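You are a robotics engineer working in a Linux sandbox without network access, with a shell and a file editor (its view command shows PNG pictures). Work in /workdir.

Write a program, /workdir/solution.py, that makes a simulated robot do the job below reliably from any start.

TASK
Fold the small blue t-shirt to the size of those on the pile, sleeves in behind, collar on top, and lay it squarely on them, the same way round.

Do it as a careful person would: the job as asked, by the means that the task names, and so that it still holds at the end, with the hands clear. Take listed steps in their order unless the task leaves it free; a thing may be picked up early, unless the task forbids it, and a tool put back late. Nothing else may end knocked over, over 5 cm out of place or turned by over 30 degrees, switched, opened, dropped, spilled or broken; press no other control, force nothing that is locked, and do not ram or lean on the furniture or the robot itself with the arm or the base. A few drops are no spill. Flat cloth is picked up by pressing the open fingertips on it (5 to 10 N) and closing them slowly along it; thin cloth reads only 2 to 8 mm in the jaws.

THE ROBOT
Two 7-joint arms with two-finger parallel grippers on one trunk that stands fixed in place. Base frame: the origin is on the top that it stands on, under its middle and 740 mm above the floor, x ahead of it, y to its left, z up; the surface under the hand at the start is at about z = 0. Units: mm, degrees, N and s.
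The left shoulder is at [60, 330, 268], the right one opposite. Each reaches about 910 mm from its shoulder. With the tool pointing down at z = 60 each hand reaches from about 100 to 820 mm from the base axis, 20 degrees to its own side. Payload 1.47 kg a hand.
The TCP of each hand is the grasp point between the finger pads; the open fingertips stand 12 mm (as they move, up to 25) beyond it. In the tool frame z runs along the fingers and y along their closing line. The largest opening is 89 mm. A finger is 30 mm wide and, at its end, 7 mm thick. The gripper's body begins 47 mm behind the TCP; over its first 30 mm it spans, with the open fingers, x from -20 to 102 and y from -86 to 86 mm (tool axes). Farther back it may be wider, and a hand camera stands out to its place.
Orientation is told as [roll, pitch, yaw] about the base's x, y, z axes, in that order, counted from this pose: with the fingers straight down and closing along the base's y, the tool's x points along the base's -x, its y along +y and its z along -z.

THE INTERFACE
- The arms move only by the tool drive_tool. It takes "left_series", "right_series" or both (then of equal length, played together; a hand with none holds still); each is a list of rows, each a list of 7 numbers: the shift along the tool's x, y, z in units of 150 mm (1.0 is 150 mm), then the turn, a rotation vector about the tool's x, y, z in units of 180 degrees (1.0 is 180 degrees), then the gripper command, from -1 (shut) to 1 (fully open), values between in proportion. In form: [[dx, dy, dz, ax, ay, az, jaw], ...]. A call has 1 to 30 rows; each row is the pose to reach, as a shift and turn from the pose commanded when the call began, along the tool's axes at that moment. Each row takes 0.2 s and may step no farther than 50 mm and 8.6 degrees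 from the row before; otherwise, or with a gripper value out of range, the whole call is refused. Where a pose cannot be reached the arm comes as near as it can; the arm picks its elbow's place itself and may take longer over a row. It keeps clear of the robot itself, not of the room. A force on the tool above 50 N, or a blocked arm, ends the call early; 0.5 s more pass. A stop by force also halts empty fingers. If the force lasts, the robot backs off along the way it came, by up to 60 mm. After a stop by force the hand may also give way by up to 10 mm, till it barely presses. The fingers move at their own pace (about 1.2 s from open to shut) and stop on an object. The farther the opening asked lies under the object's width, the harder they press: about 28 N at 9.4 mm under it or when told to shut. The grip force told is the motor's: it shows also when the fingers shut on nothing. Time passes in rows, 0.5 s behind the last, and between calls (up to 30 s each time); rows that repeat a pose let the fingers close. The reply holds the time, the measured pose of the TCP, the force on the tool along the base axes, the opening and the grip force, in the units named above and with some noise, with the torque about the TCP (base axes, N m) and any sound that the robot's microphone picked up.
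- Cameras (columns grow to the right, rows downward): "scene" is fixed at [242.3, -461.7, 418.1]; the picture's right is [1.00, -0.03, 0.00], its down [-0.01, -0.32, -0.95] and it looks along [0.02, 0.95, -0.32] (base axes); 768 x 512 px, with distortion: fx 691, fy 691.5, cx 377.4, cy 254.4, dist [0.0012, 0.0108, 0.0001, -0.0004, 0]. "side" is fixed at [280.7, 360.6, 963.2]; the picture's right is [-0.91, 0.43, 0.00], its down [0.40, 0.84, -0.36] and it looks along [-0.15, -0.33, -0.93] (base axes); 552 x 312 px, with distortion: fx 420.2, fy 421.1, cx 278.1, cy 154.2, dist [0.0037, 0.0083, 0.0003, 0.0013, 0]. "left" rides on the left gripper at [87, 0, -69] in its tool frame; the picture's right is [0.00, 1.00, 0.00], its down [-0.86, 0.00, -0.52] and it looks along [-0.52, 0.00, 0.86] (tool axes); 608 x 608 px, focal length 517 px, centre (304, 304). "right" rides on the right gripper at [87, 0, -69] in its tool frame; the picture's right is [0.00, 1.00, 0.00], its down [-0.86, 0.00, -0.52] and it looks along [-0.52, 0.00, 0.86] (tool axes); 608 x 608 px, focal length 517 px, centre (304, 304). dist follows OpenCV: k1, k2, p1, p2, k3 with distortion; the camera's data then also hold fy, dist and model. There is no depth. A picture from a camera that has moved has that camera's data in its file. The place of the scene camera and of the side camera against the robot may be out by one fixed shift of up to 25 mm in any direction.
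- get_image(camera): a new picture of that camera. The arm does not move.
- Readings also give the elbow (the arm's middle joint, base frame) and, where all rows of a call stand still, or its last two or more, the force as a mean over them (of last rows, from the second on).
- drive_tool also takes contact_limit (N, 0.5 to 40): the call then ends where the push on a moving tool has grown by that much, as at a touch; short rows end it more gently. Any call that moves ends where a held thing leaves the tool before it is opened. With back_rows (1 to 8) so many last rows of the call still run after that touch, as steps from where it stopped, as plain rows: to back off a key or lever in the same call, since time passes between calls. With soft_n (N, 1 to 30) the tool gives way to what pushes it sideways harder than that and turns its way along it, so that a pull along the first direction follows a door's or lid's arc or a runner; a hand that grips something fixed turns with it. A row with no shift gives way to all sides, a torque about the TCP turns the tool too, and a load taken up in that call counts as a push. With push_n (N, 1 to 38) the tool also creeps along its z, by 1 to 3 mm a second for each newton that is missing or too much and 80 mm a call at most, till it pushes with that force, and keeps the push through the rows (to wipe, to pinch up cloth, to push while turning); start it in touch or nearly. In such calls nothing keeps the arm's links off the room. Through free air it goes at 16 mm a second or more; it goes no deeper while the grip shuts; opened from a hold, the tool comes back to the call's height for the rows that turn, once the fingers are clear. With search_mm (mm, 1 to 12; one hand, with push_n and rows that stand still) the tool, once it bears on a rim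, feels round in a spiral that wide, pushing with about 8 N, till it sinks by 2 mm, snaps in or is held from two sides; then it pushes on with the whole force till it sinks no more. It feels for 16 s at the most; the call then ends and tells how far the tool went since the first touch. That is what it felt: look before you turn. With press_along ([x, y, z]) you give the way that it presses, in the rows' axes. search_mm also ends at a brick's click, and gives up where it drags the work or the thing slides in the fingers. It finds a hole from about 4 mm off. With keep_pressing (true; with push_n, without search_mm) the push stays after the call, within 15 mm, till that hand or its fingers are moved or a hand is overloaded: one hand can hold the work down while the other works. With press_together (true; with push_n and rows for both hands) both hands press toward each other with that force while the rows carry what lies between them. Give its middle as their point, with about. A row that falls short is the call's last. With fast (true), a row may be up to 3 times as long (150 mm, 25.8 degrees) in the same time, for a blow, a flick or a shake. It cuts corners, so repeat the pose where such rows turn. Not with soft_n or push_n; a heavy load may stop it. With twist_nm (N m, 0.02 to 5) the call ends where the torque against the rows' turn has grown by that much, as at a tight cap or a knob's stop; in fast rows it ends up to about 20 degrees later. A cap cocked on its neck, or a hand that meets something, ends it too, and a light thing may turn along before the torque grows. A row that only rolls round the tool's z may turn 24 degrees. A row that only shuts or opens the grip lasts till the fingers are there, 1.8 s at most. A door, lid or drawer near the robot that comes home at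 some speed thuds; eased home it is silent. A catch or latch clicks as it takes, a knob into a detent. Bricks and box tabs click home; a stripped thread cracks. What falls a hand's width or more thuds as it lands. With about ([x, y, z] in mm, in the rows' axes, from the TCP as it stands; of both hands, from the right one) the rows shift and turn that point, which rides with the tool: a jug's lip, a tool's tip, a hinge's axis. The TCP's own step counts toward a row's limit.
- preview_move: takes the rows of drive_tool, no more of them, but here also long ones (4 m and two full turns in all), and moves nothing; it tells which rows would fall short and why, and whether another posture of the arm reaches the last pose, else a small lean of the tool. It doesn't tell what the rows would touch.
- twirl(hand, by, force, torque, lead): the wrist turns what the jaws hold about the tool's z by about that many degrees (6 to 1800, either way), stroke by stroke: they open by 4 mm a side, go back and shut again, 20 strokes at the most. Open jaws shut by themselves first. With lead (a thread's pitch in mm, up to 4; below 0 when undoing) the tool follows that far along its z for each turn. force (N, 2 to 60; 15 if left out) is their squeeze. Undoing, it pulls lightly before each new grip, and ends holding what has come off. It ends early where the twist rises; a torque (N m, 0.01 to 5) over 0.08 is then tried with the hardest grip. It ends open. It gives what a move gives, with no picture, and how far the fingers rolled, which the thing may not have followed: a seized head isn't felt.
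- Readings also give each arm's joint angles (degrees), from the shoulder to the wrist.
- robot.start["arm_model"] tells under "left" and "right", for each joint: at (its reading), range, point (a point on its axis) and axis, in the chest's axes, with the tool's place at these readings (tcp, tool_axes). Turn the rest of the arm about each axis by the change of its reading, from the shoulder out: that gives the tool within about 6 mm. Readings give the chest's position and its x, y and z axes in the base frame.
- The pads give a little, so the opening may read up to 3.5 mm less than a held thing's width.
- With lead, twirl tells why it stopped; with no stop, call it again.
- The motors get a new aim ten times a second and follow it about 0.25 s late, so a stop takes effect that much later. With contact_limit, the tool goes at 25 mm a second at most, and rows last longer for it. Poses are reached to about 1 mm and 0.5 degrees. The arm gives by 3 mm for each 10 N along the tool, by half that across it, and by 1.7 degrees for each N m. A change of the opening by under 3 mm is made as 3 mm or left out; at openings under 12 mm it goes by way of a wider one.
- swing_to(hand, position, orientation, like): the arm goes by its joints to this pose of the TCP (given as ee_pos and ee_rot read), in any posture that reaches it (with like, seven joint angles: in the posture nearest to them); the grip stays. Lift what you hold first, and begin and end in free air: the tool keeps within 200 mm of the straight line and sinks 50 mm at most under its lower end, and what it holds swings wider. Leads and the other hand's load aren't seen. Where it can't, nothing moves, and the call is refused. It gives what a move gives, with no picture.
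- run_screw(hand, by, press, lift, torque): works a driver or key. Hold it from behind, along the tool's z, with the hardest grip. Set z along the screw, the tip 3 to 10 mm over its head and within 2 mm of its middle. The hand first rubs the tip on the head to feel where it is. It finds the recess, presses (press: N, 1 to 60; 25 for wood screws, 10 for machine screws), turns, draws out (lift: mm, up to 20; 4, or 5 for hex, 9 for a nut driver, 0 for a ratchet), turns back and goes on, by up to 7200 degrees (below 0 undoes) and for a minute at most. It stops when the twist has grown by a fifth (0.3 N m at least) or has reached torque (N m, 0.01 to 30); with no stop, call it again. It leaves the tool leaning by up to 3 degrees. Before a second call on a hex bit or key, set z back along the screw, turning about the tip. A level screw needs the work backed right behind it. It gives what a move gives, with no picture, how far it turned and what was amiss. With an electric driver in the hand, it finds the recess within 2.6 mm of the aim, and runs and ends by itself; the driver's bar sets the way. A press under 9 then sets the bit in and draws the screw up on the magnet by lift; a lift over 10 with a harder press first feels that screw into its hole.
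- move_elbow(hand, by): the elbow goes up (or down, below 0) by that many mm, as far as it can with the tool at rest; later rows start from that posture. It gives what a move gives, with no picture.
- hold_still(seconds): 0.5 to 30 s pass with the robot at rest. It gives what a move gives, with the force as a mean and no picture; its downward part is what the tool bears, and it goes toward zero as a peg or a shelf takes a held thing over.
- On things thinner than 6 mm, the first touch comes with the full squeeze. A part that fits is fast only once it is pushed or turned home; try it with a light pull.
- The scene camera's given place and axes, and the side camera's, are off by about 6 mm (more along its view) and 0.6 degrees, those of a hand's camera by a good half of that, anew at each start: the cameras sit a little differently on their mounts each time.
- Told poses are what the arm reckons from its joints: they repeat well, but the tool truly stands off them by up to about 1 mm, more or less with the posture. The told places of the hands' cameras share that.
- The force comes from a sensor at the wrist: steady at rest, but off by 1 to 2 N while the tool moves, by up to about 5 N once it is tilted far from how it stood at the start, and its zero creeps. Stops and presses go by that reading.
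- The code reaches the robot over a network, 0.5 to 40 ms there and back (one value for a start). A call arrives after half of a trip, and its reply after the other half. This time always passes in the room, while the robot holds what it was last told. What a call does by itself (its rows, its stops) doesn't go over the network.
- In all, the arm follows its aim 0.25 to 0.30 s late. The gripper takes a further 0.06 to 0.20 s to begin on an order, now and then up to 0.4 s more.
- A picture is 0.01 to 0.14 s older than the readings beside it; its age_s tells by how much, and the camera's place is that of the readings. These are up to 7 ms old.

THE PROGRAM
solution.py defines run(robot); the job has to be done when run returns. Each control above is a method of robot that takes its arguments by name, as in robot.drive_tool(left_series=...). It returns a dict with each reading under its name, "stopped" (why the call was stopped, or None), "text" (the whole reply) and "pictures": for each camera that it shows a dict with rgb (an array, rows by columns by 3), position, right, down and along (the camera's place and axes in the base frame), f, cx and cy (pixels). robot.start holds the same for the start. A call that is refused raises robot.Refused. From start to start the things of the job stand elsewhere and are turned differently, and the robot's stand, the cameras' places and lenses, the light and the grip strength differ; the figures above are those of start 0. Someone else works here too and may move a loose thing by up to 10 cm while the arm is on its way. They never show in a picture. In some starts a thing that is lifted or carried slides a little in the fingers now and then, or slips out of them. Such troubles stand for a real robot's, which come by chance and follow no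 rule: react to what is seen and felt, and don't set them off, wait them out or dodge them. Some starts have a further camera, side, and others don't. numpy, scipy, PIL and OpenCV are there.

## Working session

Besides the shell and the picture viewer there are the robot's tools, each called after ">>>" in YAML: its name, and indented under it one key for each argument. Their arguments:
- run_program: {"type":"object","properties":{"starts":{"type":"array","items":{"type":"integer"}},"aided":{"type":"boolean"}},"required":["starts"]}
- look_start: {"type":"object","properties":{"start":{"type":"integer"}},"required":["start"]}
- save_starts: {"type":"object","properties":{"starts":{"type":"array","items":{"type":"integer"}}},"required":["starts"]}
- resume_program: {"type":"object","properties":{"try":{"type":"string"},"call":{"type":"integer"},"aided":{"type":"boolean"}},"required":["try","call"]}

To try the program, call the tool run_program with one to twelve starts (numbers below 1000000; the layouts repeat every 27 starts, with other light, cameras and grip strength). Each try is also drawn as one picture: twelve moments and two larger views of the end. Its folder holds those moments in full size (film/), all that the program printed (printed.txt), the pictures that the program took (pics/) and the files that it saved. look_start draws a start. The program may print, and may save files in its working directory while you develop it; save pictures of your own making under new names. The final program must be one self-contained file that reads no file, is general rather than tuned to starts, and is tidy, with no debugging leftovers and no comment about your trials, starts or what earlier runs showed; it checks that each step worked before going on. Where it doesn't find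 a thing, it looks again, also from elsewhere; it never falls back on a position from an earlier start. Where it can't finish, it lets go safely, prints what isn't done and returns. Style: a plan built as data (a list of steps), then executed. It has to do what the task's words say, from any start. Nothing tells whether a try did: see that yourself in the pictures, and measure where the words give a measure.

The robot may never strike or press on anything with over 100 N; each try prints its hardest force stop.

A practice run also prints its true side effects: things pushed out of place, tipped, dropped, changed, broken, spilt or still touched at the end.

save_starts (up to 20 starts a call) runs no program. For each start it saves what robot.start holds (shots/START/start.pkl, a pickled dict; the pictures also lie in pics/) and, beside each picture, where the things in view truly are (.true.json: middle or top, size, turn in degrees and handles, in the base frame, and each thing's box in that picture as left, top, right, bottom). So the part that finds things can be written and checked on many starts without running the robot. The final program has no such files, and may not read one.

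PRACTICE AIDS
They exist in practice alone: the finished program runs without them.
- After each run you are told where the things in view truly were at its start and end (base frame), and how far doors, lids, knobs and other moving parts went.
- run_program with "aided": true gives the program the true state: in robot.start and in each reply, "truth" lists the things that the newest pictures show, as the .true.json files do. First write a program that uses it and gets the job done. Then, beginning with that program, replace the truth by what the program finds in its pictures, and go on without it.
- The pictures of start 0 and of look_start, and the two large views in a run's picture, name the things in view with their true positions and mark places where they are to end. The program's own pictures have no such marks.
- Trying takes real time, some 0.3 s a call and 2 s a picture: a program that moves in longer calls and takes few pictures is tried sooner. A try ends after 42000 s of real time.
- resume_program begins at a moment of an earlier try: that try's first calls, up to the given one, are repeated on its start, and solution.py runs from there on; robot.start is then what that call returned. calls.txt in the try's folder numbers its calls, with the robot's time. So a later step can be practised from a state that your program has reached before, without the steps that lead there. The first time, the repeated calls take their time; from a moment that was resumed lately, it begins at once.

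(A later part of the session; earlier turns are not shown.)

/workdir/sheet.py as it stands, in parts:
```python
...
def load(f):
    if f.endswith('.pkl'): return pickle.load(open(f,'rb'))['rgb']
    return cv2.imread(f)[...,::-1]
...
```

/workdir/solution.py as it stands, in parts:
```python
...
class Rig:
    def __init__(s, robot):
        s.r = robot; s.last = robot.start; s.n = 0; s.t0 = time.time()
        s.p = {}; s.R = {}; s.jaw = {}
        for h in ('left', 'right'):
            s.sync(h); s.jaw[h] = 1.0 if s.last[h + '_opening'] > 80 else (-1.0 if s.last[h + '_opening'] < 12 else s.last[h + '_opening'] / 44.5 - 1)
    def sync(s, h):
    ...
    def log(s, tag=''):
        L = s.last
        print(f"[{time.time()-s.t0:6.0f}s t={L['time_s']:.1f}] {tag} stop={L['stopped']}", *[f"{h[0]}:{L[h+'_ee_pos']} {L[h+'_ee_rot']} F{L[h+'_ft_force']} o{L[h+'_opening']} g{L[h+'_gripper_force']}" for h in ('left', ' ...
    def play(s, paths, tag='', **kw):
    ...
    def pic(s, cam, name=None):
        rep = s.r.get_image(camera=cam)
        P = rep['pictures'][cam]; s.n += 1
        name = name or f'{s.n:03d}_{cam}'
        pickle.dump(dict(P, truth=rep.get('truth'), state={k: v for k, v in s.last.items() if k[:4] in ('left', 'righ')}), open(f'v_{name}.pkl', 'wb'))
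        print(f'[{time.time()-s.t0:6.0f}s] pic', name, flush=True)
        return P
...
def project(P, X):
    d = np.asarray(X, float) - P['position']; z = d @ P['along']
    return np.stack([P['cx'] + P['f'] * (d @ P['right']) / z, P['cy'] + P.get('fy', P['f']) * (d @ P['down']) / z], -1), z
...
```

View /workdir/tmp/s.png

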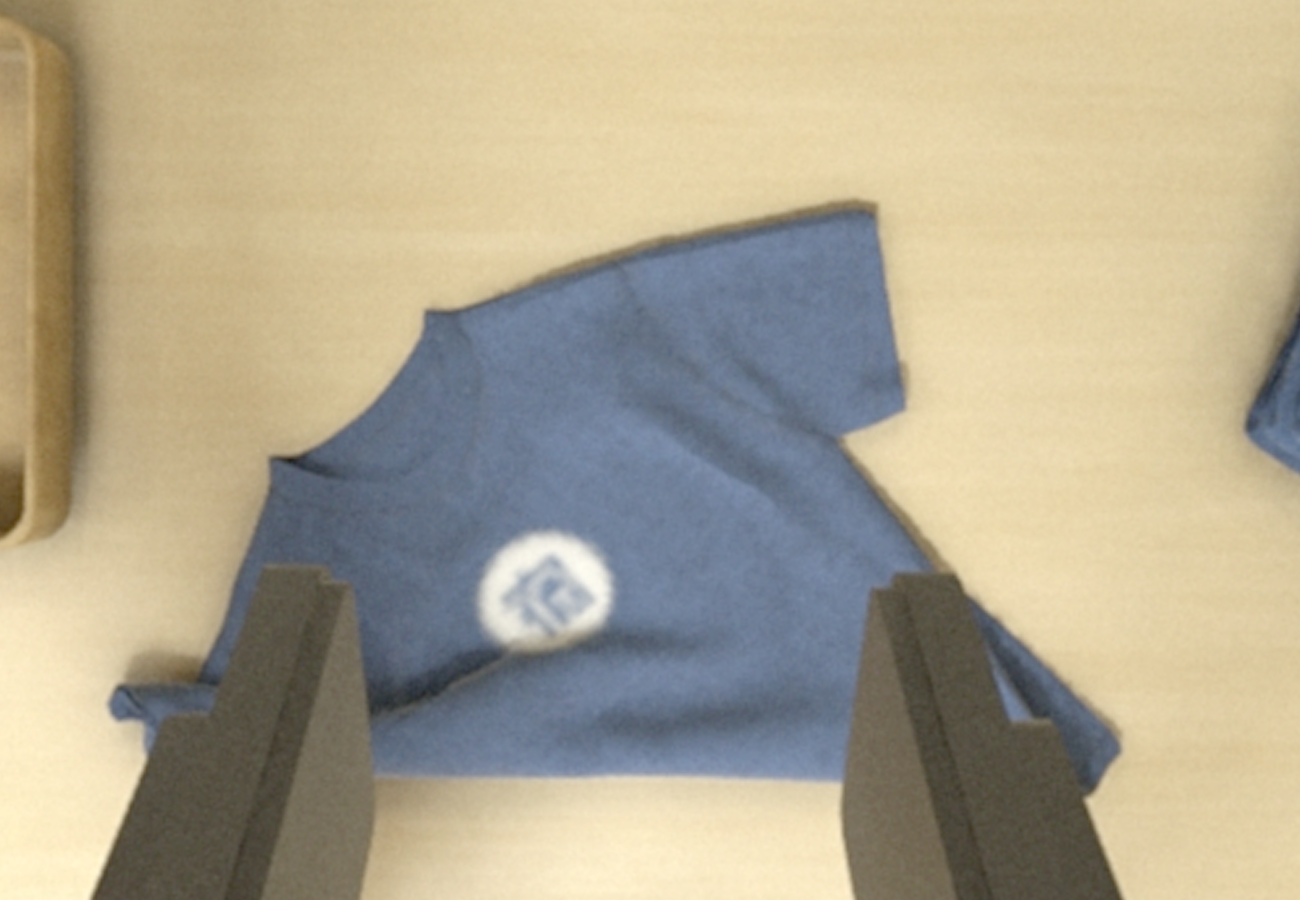

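```bash
cd /workdir; cat > base.py <<'EOF'
import cv2
import numpy as np
from scipy import ndimage
from scipy.optimize import minimize
from scipy.spatial import cKDTree
from scipy.spatial.transform import Rotation

HANDS = ("left", "right")
SIDE = {"left": 1, "right": -1}
OTHER = {"left": "right", "right": "left"}
TOOL_DOWN = np.diag([-1.0, 1.0, -1.0])
CAMERA_IN_TOOL = np.array([87.0, 0.0, -69.0])
CAMERA_SLANT = 31.1
OPEN = 89.0
BASES = {"left": np.array([60.0, 330.0, 268.0]), "right": np.array([60.0, -330.0, 268.0])}


def unit(v):
    v = np.asarray(v, float)
    return v / max(np.linalg.norm(v), 1e-9)


def heading(v):
    return float(np.degrees(np.arctan2(v[1], v[0])))


def toward(angle):
    return np.array([np.cos(np.radians(angle)), np.sin(np.radians(angle))])


def wrap(angle):
    return (angle + 180.0) % 360.0 - 180.0


def turned(v, angle):
    c, s = toward(angle)
    return np.asarray(v, float) @ np.array([[c, s], [-s, c]])


def tip_length(opening):
    """How far the fingertips stand beyond the TCP."""
    return np.sqrt(55.0 ** 2 - (opening / 2 - 9) ** 2) - 30.0


# A pose is [x, y, z, spin, lean x, lean y, opening]: spin is the heading of the hand's camera
# side, lean the angle from straight down times the way that the fingers point.

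def pose(xy, z, spin, lean=(0, 0), opening=0.0):
    return np.array([xy[0], xy[1], z, spin, lean[0], lean[1], opening], float)


def changed(p, xy=None, z=None, spin=None, lean=None, opening=None):
    p = p.copy()
    for where, value in ((slice(0, 2), xy), (2, z), (3, spin), (slice(4, 6), lean), (6, opening)):
        if value is not None:
            p[where] = value
    return p


def axes_of(p):
    tilt = cv2.Rodrigues(np.radians([p[5], -p[4], 0.0]))[0]
    return tilt @ cv2.Rodrigues(np.radians([0.0, 0.0, p[3] + 180]))[0] @ TOOL_DOWN


def bearing(hand, xy):
    return heading(np.asarray(xy)[:2] - BASES[hand][:2])


def arm_span(hand, p):
    """Distance from the shoulder to the wrist."""
    z = axes_of(p)[:, 2]
    wrist = p[:3] - 247 * z - BASES[hand]
    along = wrist @ z
    return np.hypot(np.linalg.norm(wrist - along * z) - 76, along)


def reachable(hand, p):
    """The pose, leaned outward or inward as little as the arm needs."""
    out = toward(bearing(hand, p))
    near = np.linalg.norm(p[:2] - BASES[hand][:2])
    if near < 235 and p[2] < 200:
        return changed(p, lean=p[4:6] - out * min(30, (235 - near) * 0.3))
    for extra in range(0, 62, 3):
        leaned = changed(p, lean=p[4:6] + extra * out)
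        if arm_span(hand, leaned) < 632:
            break
    return leaned


def eye(position, spin, pitch):
    """Pose that puts the camera at position, looking pitch degrees from straight down, over the fingers."""
    p = pose((0, 0), 0, spin, toward(spin) * (CAMERA_SLANT - pitch), OPEN)
    p[:3] = np.asarray(position, float) - axes_of(p) @ CAMERA_IN_TOOL
    return p


class Setback(Exception):
    """A step did not work out; the job goes on from a new look."""


class Arms:
    """Moves the hands through poses and keeps what was last commanded."""

    def __init__(self, robot):
        self.robot = robot
        self.reply = robot.start
        self.at = {}
        for hand in HANDS:
            opening = self.opening(hand)
            self.at[hand] = pose((0, 0), 0, 0, opening=0.0 if opening < 12 else opening)
            self.adopt(hand)

    def opening(self, hand):
        return self.reply[hand + "_opening"]

    def force(self, hand):
        return np.array(self.reply[hand + "_ft_force"])

    def position(self, hand):
        return np.array(self.reply[hand + "_ee_pos"], float)

    def adopt(self, hand):
        """Takes the measured pose as the commanded one."""
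        turn = Rotation.from_euler("xyz", self.reply[hand + "_ee_rot"], degrees=True).as_matrix()
        z = (turn @ TOOL_DOWN)[:, 2]
        lean = unit(z[:2]) * np.degrees(np.arccos(np.clip(-z[2], -1, 1)))
        upright = cv2.Rodrigues(np.radians([-lean[1], lean[0], 0.0]))[0] @ turn
        place = self.position(hand)
        if self.force(hand)[2] > 3:
            place[2] -= 0.3 * self.force(hand)[2]
        out = bearing(hand, place)
        spin = out + wrap(heading(upright[:, 0]) + 180 - out)
        self.at[hand] = pose(place, place[2], spin, lean, self.at[hand][6])

    def rows(self, paths, step, turn):
        """Cuts the paths, which pass their way points together, into rows."""
        last = {h: self.at[h] for h in paths}
        rows = {h: [] for h in paths}
        for k in range(max(map(len, paths.values()))):
            goal = {h: path[min(k, len(path) - 1)] for h, path in paths.items()}
            count = 1
            for h in paths:
                d = goal[h] - last[h]
                angle = np.hypot(d[3], np.linalg.norm(d[4:6]))
                while True:
                    count = max(count, int(np.ceil(max(np.linalg.norm(d[:3]) / step, angle / turn) - 1e-6)))
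                    frames = [axes_of(last[h] + d * i / count) for i in range(count + 1)]
                    cosine = min(np.trace(a.T @ b) for a, b in zip(frames, frames[1:])) / 2 - 0.5
                    if cosine > np.cos(np.radians(turn + 0.2)):
                        break
                    count += 1
            for h in paths:
                rows[h] += [last[h] + (goal[h] - last[h]) * i / count for i in range(1, count + 1)]
            last = goal
        return rows

    def go(self, paths, step=48.0, turn=8.2, **options):
        """Plays the paths (hand: pose or list of poses); returns why it stopped early, or None."""
        paths = {h: p if isinstance(p, list) else [p] for h, p in paths.items()}
        rows = self.rows(paths, step, turn)
        for first in range(0, len(next(iter(rows.values()))), 30):
            series = {}
            for hand, poses in rows.items():
                origin, frame = self.at[hand][:3], axes_of(self.at[hand])
                series[hand + "_series"] = [
                    [*map(float, (p[:3] - origin) @ frame / 150),
                     *map(float, Rotation.from_matrix(frame.T @ axes_of(p)).as_rotvec() / np.pi),
                     float(np.clip(2 * p[6] / OPEN - 1, -1, 1))] for p in poses[first:first + 30]]
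            self.reply = self.robot.drive_tool(**series, **options)
            stopped = self.reply["stopped"]
            for hand, poses in rows.items():
                self.at[hand] = poses[first:first + 30][-1].copy()
                short = f"{hand} hand out of reach" in self.reply["text"]
                if stopped or short or "push_n" in options or np.linalg.norm(self.at[hand][:3] - self.position(hand)) > 8:
                    self.adopt(hand)
            if stopped:
                return stopped
        return None

    def picture(self, camera):
        return self.robot.get_image(camera=camera)["pictures"][camera]


def project(picture, points):
    d = np.asarray(points, float) - picture["position"]
    depth = np.maximum(d @ picture["along"], 1e-3)
    return np.stack([picture["cx"] + picture["f"] * (d @ picture["right"]) / depth,
                     picture["cy"] + picture["f"] * (d @ picture["down"]) / depth], -1)


def on_plane(picture, pixels, z):
    pixels = np.asarray(pixels, float)
    rays = (picture["along"] + (pixels[..., :1] - picture["cx"]) / picture["f"] * picture["right"]
            + (pixels[..., 1:] - picture["cy"]) / picture["f"] * picture["down"])
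    return (picture["position"] + rays * (z - picture["position"][2]) / rays[..., 2:])[..., :2]


def finger_shade():
    mask = np.zeros((608, 608), np.uint8)
    left = np.array([[0, 445], [30, 383], [92, 383], [128, 495], [92, 608], [0, 608]])
    cv2.fillPoly(mask, [left, np.array([[608, 445], [572, 383], [490, 383], [457, 490], [495, 608], [608, 608]])], 1)
    return mask.astype(bool)


FINGERS = finger_shade()


def disc(radius):
    return cv2.getStructuringElement(cv2.MORPH_ELLIPSE, (2 * radius + 1, 2 * radius + 1))


def blueness(rgb, blur):
    smooth = cv2.GaussianBlur(rgb.astype(np.float32), (0, 0), blur)
    return (smooth[..., 2] - smooth[..., 0]) / (smooth[..., 2] + smooth[..., 0] + 12), smooth.max(2)


def hanging_mask(picture):
    """The cloth that hangs into a level picture, which stands upside down."""
    blue, bright = blueness(picture["rgb"], 1.5)
    mask = (bright > 8) & (((blue > -0.08) & (bright < 75)) | ((blue > 0.05) & (bright < 170))) & ~FINGERS
    mask = cv2.morphologyEx(mask.astype(np.uint8), cv2.MORPH_OPEN, disc(2))
    labels, _ = ndimage.label(cv2.morphologyEx(mask, cv2.MORPH_CLOSE, disc(4)))
    entering = np.setdiff1d(labels[-3, 120:490], [0])
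    if not len(entering):
        return np.zeros(mask.shape, bool)
    return labels == max(entering, key=lambda i: (labels == i).sum())


def lowest_point(pictures, top):
    """The lowest point of the space that all pictures show filled with cloth."""
    across = np.arange(-140, 141, 4.0)
    points = np.stack(np.meshgrid(top[0] + across, top[1] + across, np.arange(120, top[2] - 130, 4.0)), -1).reshape(-1, 3)
    if len(pictures) == 1:
        points = points[np.abs((points - top)[:, :2] @ unit(pictures[0]["along"][:2])) < 4]
    for picture in pictures:
        uv = np.round(project(picture, points)).astype(int)
        inside = ((uv >= 0) & (uv < 608)).all(1)
        points = points[inside][hanging_mask(picture)[uv[inside, 1], uv[inside, 0]]]
    if not len(points):
        return None
    low = points[points[:, 2] < points[:, 2].min() + 5]
    middle = low[np.argmin(np.linalg.norm(low[:, :2] - low[:, :2].mean(0), axis=1) + 3 * low[:, 2])]
    low = low[np.linalg.norm(low - middle, axis=1) < 25]
    return np.r_[low[:, :2].mean(0), points[:, 2].min()]
EOF
cat > dev.py <<'EOF'


import pickle, time, sys, traceback, builtins
np.set_printoptions(precision=1, suppress=True, linewidth=220)
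_LOG = open('log.txt', 'w')
def print(*a, **k):
    _LOG.write(' '.join(map(str, a)) + '\n'); _LOG.flush()
class Spy:
    def __init__(s, robot):
        s.r = robot; s.start = robot.start; s.Refused = robot.Refused; s.t0 = time.time(); s.n = 0; s.last = robot.start; s.truth = robot.start.get('truth')
    def caller(s):
        f = sys._getframe(2)
        while f.f_code.co_name in ('go', 'picture', 'move', 'call', '<listcomp>', '<dictcomp>', 'carry'): f = f.f_back
        return f.f_code.co_name
    def shirt(s):
        for t in s.truth or []:
            if t['name'].startswith('small'): return t
    def __getattr__(s, name):
        def call(**k):
            tag = s.caller(); rep = getattr(s.r, name)(**k)
            if name == 'preview_move': return rep
            s.n += 1; s.truth = rep.get('truth') or s.truth
            if name == 'get_image':
                P = rep['pictures'][k['camera']]
                P2 = dict(P, truth=rep.get('truth'), state={a: b for a, b in s.last.items() if a[:4] in ('left', 'righ')})
                pickle.dump(P2, open(f'v_{s.n:03d}_{tag}_{k["camera"]}.pkl', 'wb'))
                print(f'#{s.n} pic {tag} {k["camera"]}'); return rep
            L = s.last = rep; r = lambda v: '[' + ' '.join(f'{x:.0f}' for x in v) + ']'
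            rows = len(k.get('left_series') or k.get('right_series') or [])
            print(f"#{s.n} [{time.time()-s.t0:.0f}s t={L['time_s']:.1f}] {tag} n={rows}", *[f"{h[0]}:{r(L[h+'_ee_pos'][:2])[:-1]} {L[h+'_ee_pos'][2]}] {r(L[h+'_ee_rot'])} F{L[h+'_ft_force']} o{L[h+'_opening']} g{L[h+'_gripper_force']}" for h in HANDS if h + '_series' in k or name != 'drive_tool'])
            if L['stopped']: print('    STOP', L['stopped'][:150])
            for line in L['text'].split('\n'):
                if 'out of reach' in line or 'sound' in line or 'heard' in line: print('    NOTE', line[:220])
            t = s.shirt()
            if t and rep.get('truth'): print('      T', *[r(p) for p in t['own_corners'] + [t['neck']]], t['lies_open'], t['top_z'], 'q', r(L['left_joint angles']), r(L['right_joint angles']))
            return rep
        return call
_run = run
def run(robot):
    try:
        _run(Spy(robot))
    except BaseException:
        print('CRASH', traceback.format_exc()); builtins.print(traceback.format_exc()[-300:])
EOF
cat > top.py <<'EOF'


CELL = 2.0
GRID_ORIGIN = np.array([-100.0, -900.0])
GRID_SHAPE = (500, 900)


def cells(xy):
    """Map pixels (column, row) of places on the table."""
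    return ((np.asarray(xy, float) - GRID_ORIGIN) / CELL)[..., ::-1]


def places(pixels):
    return np.asarray(pixels, float)[..., ::-1] * CELL + GRID_ORIGIN


def sample(grid, xy):
    return ndimage.map_coordinates(grid, np.moveaxis(cells(xy)[..., ::-1], -1, 0), order=1, mode="nearest")


def filled(polygon):
    mask = np.zeros(GRID_SHAPE, np.uint8)
    cv2.fillPoly(mask, [np.round(cells(polygon) * 8).astype(np.int32)], 1, shift=3)
    return mask.astype(bool)


def flatten(picture, z):
    """The picture as a map of the plane at height z, and where it shows that plane."""
    rows, columns = np.indices(GRID_SHAPE)
    points = np.dstack([places(np.dstack([columns, rows])), np.full(GRID_SHAPE, z)])
    uv = np.clip(project(picture, points), -50, 700).astype(np.float32)
    clear = cv2.erode((~FINGERS).astype(np.uint8), disc(1), borderValue=0)
    return (cv2.remap(picture["rgb"], uv, None, cv2.INTER_LINEAR, borderMode=cv2.BORDER_REPLICATE),
            cv2.remap(clear, uv, None, cv2.INTER_NEAREST).astype(bool))


def cloth_mask(rgb, seen):
    blue, bright = blueness(rgb, 0.6)
    mask = cv2.morphologyEx(((blue > 0.0) & (bright > 8) & seen).astype(np.uint8), cv2.MORPH_OPEN, disc(1))
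    labels, count = ndimage.label(mask)
    true_blue = ndimage.sum(blue > 0.16, labels, np.arange(count + 1)) > 150
    true_blue[0] = False
    return ndimage.binary_fill_holes(true_blue[labels])


def outline(mask, spacing=3.0):
    """Evenly spaced points round the largest patch, counter-clockwise."""
    contour = max(cv2.findContours(mask.astype(np.uint8), cv2.RETR_EXTERNAL, cv2.CHAIN_APPROX_NONE)[0], key=cv2.contourArea)
    return resample(ndimage.gaussian_filter1d(places(contour[:, 0]), 1.0, axis=0, mode="wrap"), spacing)


def resample(polygon, spacing):
    if cv2.contourArea(polygon.astype(np.float32), oriented=True) < 0:
        polygon = polygon[::-1]
    ring = np.vstack([polygon, polygon[:1]])
    run = np.r_[0, np.cumsum(np.linalg.norm(np.diff(ring, axis=0), axis=1))]
    at = np.linspace(0, run[-1], int(run[-1] / spacing), endpoint=False)
    return np.stack([np.interp(at, run, ring[:, 0]), np.interp(at, run, ring[:, 1])], 1)


def tips(ring, arm=11):
    """The outline's outward corners, sharpest first: (place, inward direction, angle)."""
    a, b = np.roll(ring, arm, 0) - ring, np.roll(ring, -arm, 0) - ring
    angle = np.degrees(np.arctan2(b[:, 0] * a[:, 1] - b[:, 1] * a[:, 0], (a * b).sum(1))) % 360
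    sharp = (angle == ndimage.minimum_filter1d(angle, 2 * arm - 3, mode="wrap")) & (angle < 135)
    return sorted(((ring[i], unit(unit(a[i]) + unit(b[i])), angle[i]) for i in np.flatnonzero(sharp)), key=lambda t: t[2])
EOF
cat > mk.sh <<'EOF'
#!/bin/bash
cat "$@" dev.py > solution.py
EOF
cat > e4.py <<'EOF'


def spin_for(hand, xy, axis, prefer):
    out = bearing(hand, xy)
    opts = [s for s in axis + 180 * np.arange(-3, 4) if abs(s - out) < 160]
    return min(opts, key=lambda s: abs(s - prefer))
def pinch(A, goals, mode, width=50, force=6):
    A.go({h: [changed(p, z=110, opening=width), changed(p, z=tip_length(width) + 14, opening=width)] for h, p in goals.items()}, turn=24, fast=True)
    if mode == 0:
        A.go({h: [A.at[h]] * 4 + [changed(A.at[h], opening=w) for w in np.linspace(width, 0, 6)[1:]] for h in goals}, push_n=force)
    elif mode == 1:
        A.go({h: [A.at[h]] * 4 for h in goals}, push_n=force)
        A.go({h: [changed(A.at[h], z=A.at[h][2] + 0.3 * i, opening=w) for i, w in enumerate([40, 30, 20, 10, 0, 0, 0], 1)] for h in goals})
    else:
        A.go({h: changed(A.at[h], z=tip_length(width) + 2) for h in goals}, step=6)
        A.go({h: [changed(A.at[h], z=A.at[h][2] + 0.3 * i, opening=0) for i in range(1, 7)] for h in goals})
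def level_eye(h, top, dx, z, dist):
    pos = np.array([top[0] + dx, top[1] + dist * SIDE[h], z])
    return eye(pos, heading(pos - top), 90)
def grab_low(A, h):
    top = A.at[OTHER[h]][:3]; m = SIDE[h]
    a = A.picture(h); tip = lowest_point([a], top); print('TIP1', tip)
    A.go({h: level_eye(h, top, -90, tip[2] + 5, 260)}); b = A.picture(h)
    tip = lowest_point([a, b], top); print('TIP2', tip)
    g = pose(tip, tip[2] + 2, 90 * m, (0, -82 * m), 55)
    z = axes_of(g)[:, 2]; pre = g.copy(); pre[:3] -= 70 * z; g[:3] += 2 * z
    A.go({h: [pre, g] + [changed(g, z=g[2] + 0.3 * i, opening=0) for i in range(1, 7)]}); A.picture(h)
def look(A, xy):
    A.go({'left': eye([xy[0], xy[1], 680], 0, 0), 'right': pose((330, -400), 330, -30, opening=OPEN)}, turn=20, step=90, fast=True)
    return A.picture('left')
def stretch_lay(A, Y, wall, L, x1=260):
    x0 = min(wall - 130, 620)
    A.go({h: reachable(h, pose((x0, Y + SIDE[h] * L / 2), 480, 90 * SIDE[h], (0, -10 * SIDE[h]))) for h in HANDS})
    for i in range(8):
        F = (A.force('right') - A.force('left'))[1] / 2 - A.f0
        print('TENSION', F, np.linalg.norm(A.at['left'][:3] - A.at['right'][:3]))
        if F > 1.0: break
        d = 22 if F < 0.3 else 12 if F < 0.6 else 6
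        A.go({h: changed(A.at[h], xy=A.at[h][:2] + [0, SIDE[h] * d]) for h in HANDS})
    A.picture('scene')
    ys = {h: A.at[h][1] - 3 * SIDE[h] for h in HANDS}
    A.go({h: [reachable(h, pose((x, ys[h]), z, 90 * SIDE[h])) for x, z in ((x0, 400), ((x0 + x1) / 2, 160), (x1, 36))] for h in HANDS})
    A.go({h: [changed(A.at[h], z=37, opening=40), changed(A.at[h], z=38, opening=40), changed(A.at[h], z=40, opening=40), changed(A.at[h], xy=A.at[h][:2] + [0, 30 * SIDE[h]], z=130, opening=OPEN)] for h in HANDS})
    look(A, (360, Y + 20))
def run(robot):
    A = Arms(robot); T = robot.start['truth']
    c = np.array(T[0]['centre']); X = 400
    pile = np.array([t for t in T if t['name'].startswith('folded')][0]['centre'])
    bk = [t for t in T if t['name'].startswith('clothes')]
    bk = np.array(bk[0]['centre']) if bk else np.array([404, 500, 0])
    wall = bk[0] + 300; Y = (pile[1] + 125 + bk[1] - 100) / 2
    idx = [325, 313, 321, 300, 327, 343, 309, 345, 357, 296, 383, 298].index(int(c[0]))
    strategy, mode = 'AAAAAABBBCCC'[idx], idx % 3
    print('STRATEGY', strategy, mode)
    A.go({h: changed(A.at[h], xy=(380, 250 * SIDE[h]), z=330, spin=A.at[h][3] * 0.5) for h in HANDS}, turn=20, fast=True)
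    A.go({'left': eye([c[0] - 30, c[1], 480], 0, 0), 'right': pose((330, -400), 330, -30, opening=OPEN)}, turn=20, step=90, fast=True)
    A.f0 = (A.force('right') - A.force('left'))[1] / 2
    rgb, seen = flatten(A.picture('left'), 8)
    m = cloth_mask(rgb, seen); lab, _ = ndimage.label(m); u = np.round(cells(c[:2])).astype(int)
    ts = tips(outline(lab == lab[u[1], u[0]])); print(ts)
    a, b = max(((p, q) for p in ts for q in ts if p[0][1] > q[0][1]), key=lambda pq: np.linalg.norm(pq[0][0] - pq[1][0]))
    G = {}
    for h, t in (('left', a), ('right', b)):
        xy = t[0] + 20 * t[1]
        G[h] = reachable(h, pose(xy, 30, spin_for(h, xy, heading(t[1]), 70 * SIDE[h])))
    if strategy == 'A':
        pinch(A, G, mode)
        mid = (G['left'][:2] + G['right'][:2]) / 2; L = np.linalg.norm(G['left'][:2] - G['right'][:2])
        up = {h: [changed(A.at[h], z=150), pose((X, Y + SIDE[h] * L / 2), 470, 90 * SIDE[h], (0, -10 * SIDE[h]))] for h in HANDS}
        A.go(up)
        A.picture('scene')
        if idx >= 3:
            A.go({h: [changed(A.at[h], z=z) for z in (380, 380, 470, 470, 380, 380, 470, 470)] for h in HANDS}, step=100, fast=True)
        stretch_lay(A, Y, wall, L)
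    else:
        h = 'right' if strategy == 'B' else 'left'; o = OTHER[h]; m = SIDE[h]
        top = np.array([X, 90 * m, 740.])
        A.go({o: level_eye(o, top, 60, 340, 380)}, turn=20, step=90, fast=True)
        pinch(A, {h: G[h]}, mode)
        A.go({h: [changed(A.at[h], z=150), pose(top, top[2], 90 * m, (0, -58 * m))]})
        grab_low(A, o)
        L = np.linalg.norm(A.at['left'][:3] - A.at['right'][:3]); print('LEN', L)
        stretch_lay(A, Y, wall, L + 10)
EOF
./mk.sh base.py top.py e4.py
cat > fake.py <<'EOF'
"""Kinematic stand-in for the robot: checks rows and reach offline; pictures come from a callback."""
import pickle, json, glob, numpy as np, cv2
from scipy.spatial.transform import Rotation as Rot
R0=np.diag([-1.,1,-1])
class Fake:
    class Refused(Exception): pass
    def __init__(s, start, pics=None):
        s.start=pickle.load(open(f'/workdir/shots/{start}/start.pkl','rb'))
        s.start['truth']=json.load(open(f'/workdir/shots/{start}/pics/000_scene.true.json'))['things']
        s.st={k:v for k,v in s.start.items() if k not in('pictures','arm_model')}; s.st['text']=''; s.pics=pics
        s.p={h:np.array(s.st[h+'_ee_pos']) for h in('left','right')}; s.R={h:Rot.from_euler('xyz',s.st[h+'_ee_rot'],degrees=True).as_matrix()@R0 for h in s.p}
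        s.trace=[]
    def drive_tool(s,left_series=None,right_series=None,**k):
        f=3 if k.get('fast') else 1
        if left_series and right_series: assert len(left_series)==len(right_series)
        n=len(left_series or right_series); assert 1<=n<=30
        tr=[{h:(s.p[h],s.R[h]) for h in s.p} for _ in range(n)]
        for h,rows in(('left',left_series),('right',right_series)):
            if not rows: continue
            a=np.array(rows); prev=np.zeros(7)
            for i,r in enumerate(a):
                assert np.linalg.norm(r[:3]-prev[:3])*150<=50*f, 'step'
                assert np.degrees((Rot.from_rotvec(prev[3:6]*np.pi).inv()*Rot.from_rotvec(r[3:6]*np.pi)).magnitude())<=8.6*f,'turn'
                assert -1<=r[6]<=1; prev=r
                tr[i][h]=(s.p[h]+s.R[h]@r[:3]*150,s.R[h]@Rot.from_rotvec(r[3:6]*np.pi).as_matrix())
            s.p[h],s.R[h]=tr[-1][h]
            if k.get('push_n') and s.p[h][2]<60: s.p[h]=np.r_[s.p[h][:2],26.]
            s.st[h+'_ee_pos']=s.p[h].round(1).tolist(); s.st[h+'_ee_rot']=Rot.from_matrix(s.R[h]@R0).as_euler('xyz',degrees=True).tolist()
            s.st[h+'_opening']=max(3.,(a[-1,6]+1)*44.5)
        s.trace+=tr; s.st['time_s']+=0.5+0.2*n
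        return dict(s.st)
    def hold_still(s,seconds): return dict(s.st)
    def camera(s,h):
        R=s.R[h]; return dict(position=s.p[h]+R@[87,0,-69],right=R[:,1],down=R@[-.8564,0,-.5164],along=R@[-.5164,0,.8564],f=516.9,cx=304.,cy=304.)
    def get_image(s,camera):
        if camera in s.p: P=s.camera(camera); P['rgb']=s.pics(s,P,camera)
        else: P=s.start['pictures'][camera]
        return dict(s.st,pictures={camera:P})
EOF
cat > tmp/t4.py <<'EOF'
import os,sys; sys.path.insert(0,'/workdir'); os.chdir('/workdir/tmp')
from fake import *
exec(open('/workdir/solution.py').read())
src=pickle.load(open('/workdir/runs/004_start24/v_004_left.pkl','rb'))
def pics(s,P,h):
    if P['along'][2]>-0.5:
        im=np.full((608,608,3),(180,160,130),np.uint8); top=s.p[OTHER[h]]
        pts=project(P,[top+[x,y,z] for x,y,z in((0,0,-420),(50,0,-300),(-50,0,-300),(0,50,-300),(0,-50,-300),(0,0,0))])
        cv2.fillConvexPoly(im,cv2.convexHull(np.clip(pts,-3000,3000).astype(np.int32)),(30,40,70)); return im
    v,u=np.indices((608,608)); xy=on_plane(P,np.dstack([u,v]),0)-np.array(s.start['truth'][0]['centre'][:2])+[325,50]
    return cv2.remap(src['rgb'],project(src,np.dstack([xy,xy[...,0]*0])).astype(np.float32),None,1,borderValue=(180,160,100))
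for st in (24,21,14,8): 
    run(Fake(st,pics))
EOF
python3 tmp/t4.py; grep -v '   T ' tmp/log.txt | cut -c1-200 | sed -n '1,26p;54,75p'; grep -c CRASH tmp/log.txt
```

```text
STRATEGY A 0
#1 [0s t=1.5] run n=5 l:[380 250 330.0] [0 0 90] F[0.0, 0.0, 0.0] o88.8 g0.1 r:[380 -250 330.0] [0 -0 -90] F[0.0, 0.0, 0.0] o88.8 g0.1
#2 [0s t=3.4] run n=7 l:[256 50 376.0] [-0 31 180] F[0.0, 0.0, 0.0] o89.0 g0.1 r:[330 -400 330.0] [-0 -0 150] F[0.0, 0.0, 0.0] o89.0 g0.1
#3 pic run left
[(array([310.5, 189.4]), array([ 0.2, -1. ]), np.float64(81.3561802023792)), (array([395.6, -60.6]), array([-0.5,  0.9]), np.float64(92.02087276519464)), (array([318.3, -55.9]), array([0.1, 1. ]), np.
#4 [0s t=6.1] pinch n=11 l:[315 170 36.6] [0 0 -77] F[0.0, 0.0, 0.0] o50.0 g0.1 r:[386 -43 36.6] [-0 -0 120] F[0.0, 0.0, 0.0] o50.0 g0.1
#5 [0s t=8.4] pinch n=9 l:[315 170 26.0] [0 0 -77] F[0.0, 0.0, 0.0] o3.0 g0.1 r:[386 -43 26.0] [-0 -0 120] F[0.0, 0.0, 0.0] o3.0 g0.1
#6 [0s t=10.9] run n=10 l:[400 226 470.0] [0 -10 -90] F[0.0, 0.0, 0.0] o3.0 g0.1 r:[400 1 470.0] [0 -10 90] F[0.0, 0.0, 0.0] o3.0 g0.1
#7 pic run scene
#8 [0s t=12.4] stretch_lay n=5 l:[620 226 480.0] [9 -12 -91] F[0.0, 0.0, 0.0] o3.0 g0.1 r:[620 1 480.0] [-19 -20 93] F[0.0, 0.0, 0.0] o3.0 g0.1
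TENSION 0.0 224.6410329506657
#9 [0s t=13.1] stretch_lay n=1 l:[620 248 480.0] [9 -12 -91] F[0.0, 0.0, 0.0] o3.0 g0.1 r:[620 -21 480.0] [-19 -20 93] F[0.0, 0.0, 0.0] o3.0 g0.1
TENSION 0.0 268.6410329506657
#10 [0s t=13.8] stretch_lay n=1 l:[620 270 480.0] [9 -12 -91] F[0.0, 0.0, 0.0] o3.0 g0.1 r:[620 -43 480.0] [-19 -20 93] F[0.0, 0.0, 0.0] o3.0 g0.1
TENSION 0.0 312.6410329506657
#11 [0s t=14.5] stretch_lay n=1 l:[620 292 480.0] [9 -12 -91] F[0.0, 0.0, 0.0] o3.0 g0.1 r:[620 -65 480.0] [-19 -20 93] F[0.0, 0.0, 0.0] o3.0 g0.1
TENSION 0.0 356.6410329506657
#12 [0s t=15.2] stretch_lay n=1 l:[620 314 480.0] [9 -12 -91] F[0.0, 0.0, 0.0] o3.0 g0.1 r:[620 -87 480.0] [-19 -20 93] F[0.0, 0.0, 0.0] o3.0 g0.1
TENSION 0.0 400.6410329506657
#13 [0s t=15.9] stretch_lay n=1 l:[620 336 480.0] [9 -12 -91] F[0.0, 0.0, 0.0] o3.0 g0.1 r:[620 -109 480.0] [-19 -20 93] F[0.0, 0.0, 0.0] o3.0 g0.1
TENSION 0.0 444.6410329506657
#14 [0s t=16.6] stretch_lay n=1 l:[620 358 480.0] [9 -12 -91] F[0.0, 0.0, 0.0] o3.0 g0.1 r:[620 -131 480.0] [-19 -20 93] F[0.0, 0.0, 0.0] o3.0 g0.1
TENSION 0.0 488.6410329506657
#15 [0s t=17.3] stretch_lay n=1 l:[620 380 480.0] [9 -12 -91] F[0.0, 0.0, 0.0] o3.0 g0.1 r:[620 -153 480.0] [-19 -20 93] F[0.0, 0.0, 0.0] o3.0 g0.1
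TENSION 0.0 532.6410329506657
#16 [0s t=18.0] stretch_lay n=1 l:[620 402 480.0] [9 -12 -91] F[0.0, 0.0, 0.0] o3.0 g0.1 r:[620 -175 480.0] [-19 -20 93] F[0.0, 0.0, 0.0] o3.0 g0.1
#15 [0s t=18.3] stretch_lay n=1 l:[620 285 480.0] [12 -14 -91] F[0.0, 0.0, 0.0] o3.0 g0.1 r:[620 -203 480.0] [-14 -16 92] F[0.0, 0.0, 0.0] o3.0 g0.0
TENSION 0.0 488.51294065415584
#16 [0s t=19.0] stretch_lay n=1 l:[620 307 480.0] [12 -14 -91] F[0.0, 0.0, 0.0] o3.0 g0.1 r:[620 -225 480.0] [-14 -16 92] F[0.0, 0.0, 0.0] o3.0 g0.0
TENSION 0.0 532.5129406541558
#17 [0s t=19.7] stretch_lay n=1 l:[620 329 480.0] [12 -14 -91] F[0.0, 0.0, 0.0] o3.0 g0.1 r:[620 -247 480.0] [-14 -16 92] F[0.0, 0.0, 0.0] o3.0 g0.0
#18 pic stretch_lay scene
#19 [0s t=23.2] stretch_lay n=15 l:[260 326 36.0] [-10 0 -90] F[0.0, 0.0, 0.0] o3.0 g0.1 r:[260 -244 36.0] [5 2 90] F[0.0, 0.0, 0.0] o3.0 g0.0
#20 [0s t=24.7] stretch_lay n=5 l:[260 356 130.0] [-10 0 -90] F[0.0, 0.0, 0.0] o89.0 g0.1 r:[260 -274 130.0] [5 2 90] F[0.0, 0.0, 0.0] o89.0 g0.0
#21 [0s t=26.4] look n=6 l:[321 61 576.0] [0 31 180] F[0.0, 0.0, 0.0] o89.0 g0.1 r:[330 -400 330.0] [-0 -0 150] F[0.0, 0.0, 0.0] o89.0 g0.0
#22 pic look left
STRATEGY B 0
#1 [0s t=1.5] run n=5 l:[380 250 330.0] [-0 -0 90] F[0.0, 0.0, 0.0] o88.9 g0.1 r:[380 -250 330.0] [0 0 -90] F[0.0, 0.0, 0.0] o88.9 g0.1
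#2 [0s t=3.2] run n=6 l:[240 172 376.0] [-0 31 180] F[0.0, 0.0, 0.0] o89.0 g0.1 r:[330 -400 330.0] [0 0 150] F[0.0, 0.0, 0.0] o89.0 g0.1
#3 pic run left
[(array([294.5, 311.4]), array([ 0.2, -1. ]), np.float64(81.35618020237895)), (array([379.6,  61.4]), array([-0.5,  0.9]), np.float64(92.0208727651946)), (array([302.3,  66.1]), array([0.1, 1. ]), np.
#4 [0s t=4.9] run n=6 l:[444 187 378.9] [-0 -59 -99] F[0.0, 0.0, 0.0] o89.0 g0.1
#5 [0s t=8.2] pinch n=14 r:[370 79 36.6] [0 0 120] F[0.0, 0.0, 0.0] o50.0 g0.1
#6 [0s t=10.5] pinch n=9 r:[370 79 26.0] [0 0 120] F[0.0, 0.0, 0.0] o3.0 g0.1
#7 [0s t=14.2] run n=16 r:[400 -90 740.0] [-0 -58 90] F[0.0, 0.0, 0.0] o3.0 g0.1
#8 pic grab_low left
TIP1 [399.4 -90.  324. ]
#9 [0s t=15.7] grab_low n=5 l:[344 72 367.9] [0 -59 -71] F[0.0, 0.0, 0.0] o89.0 g0.1
0
```

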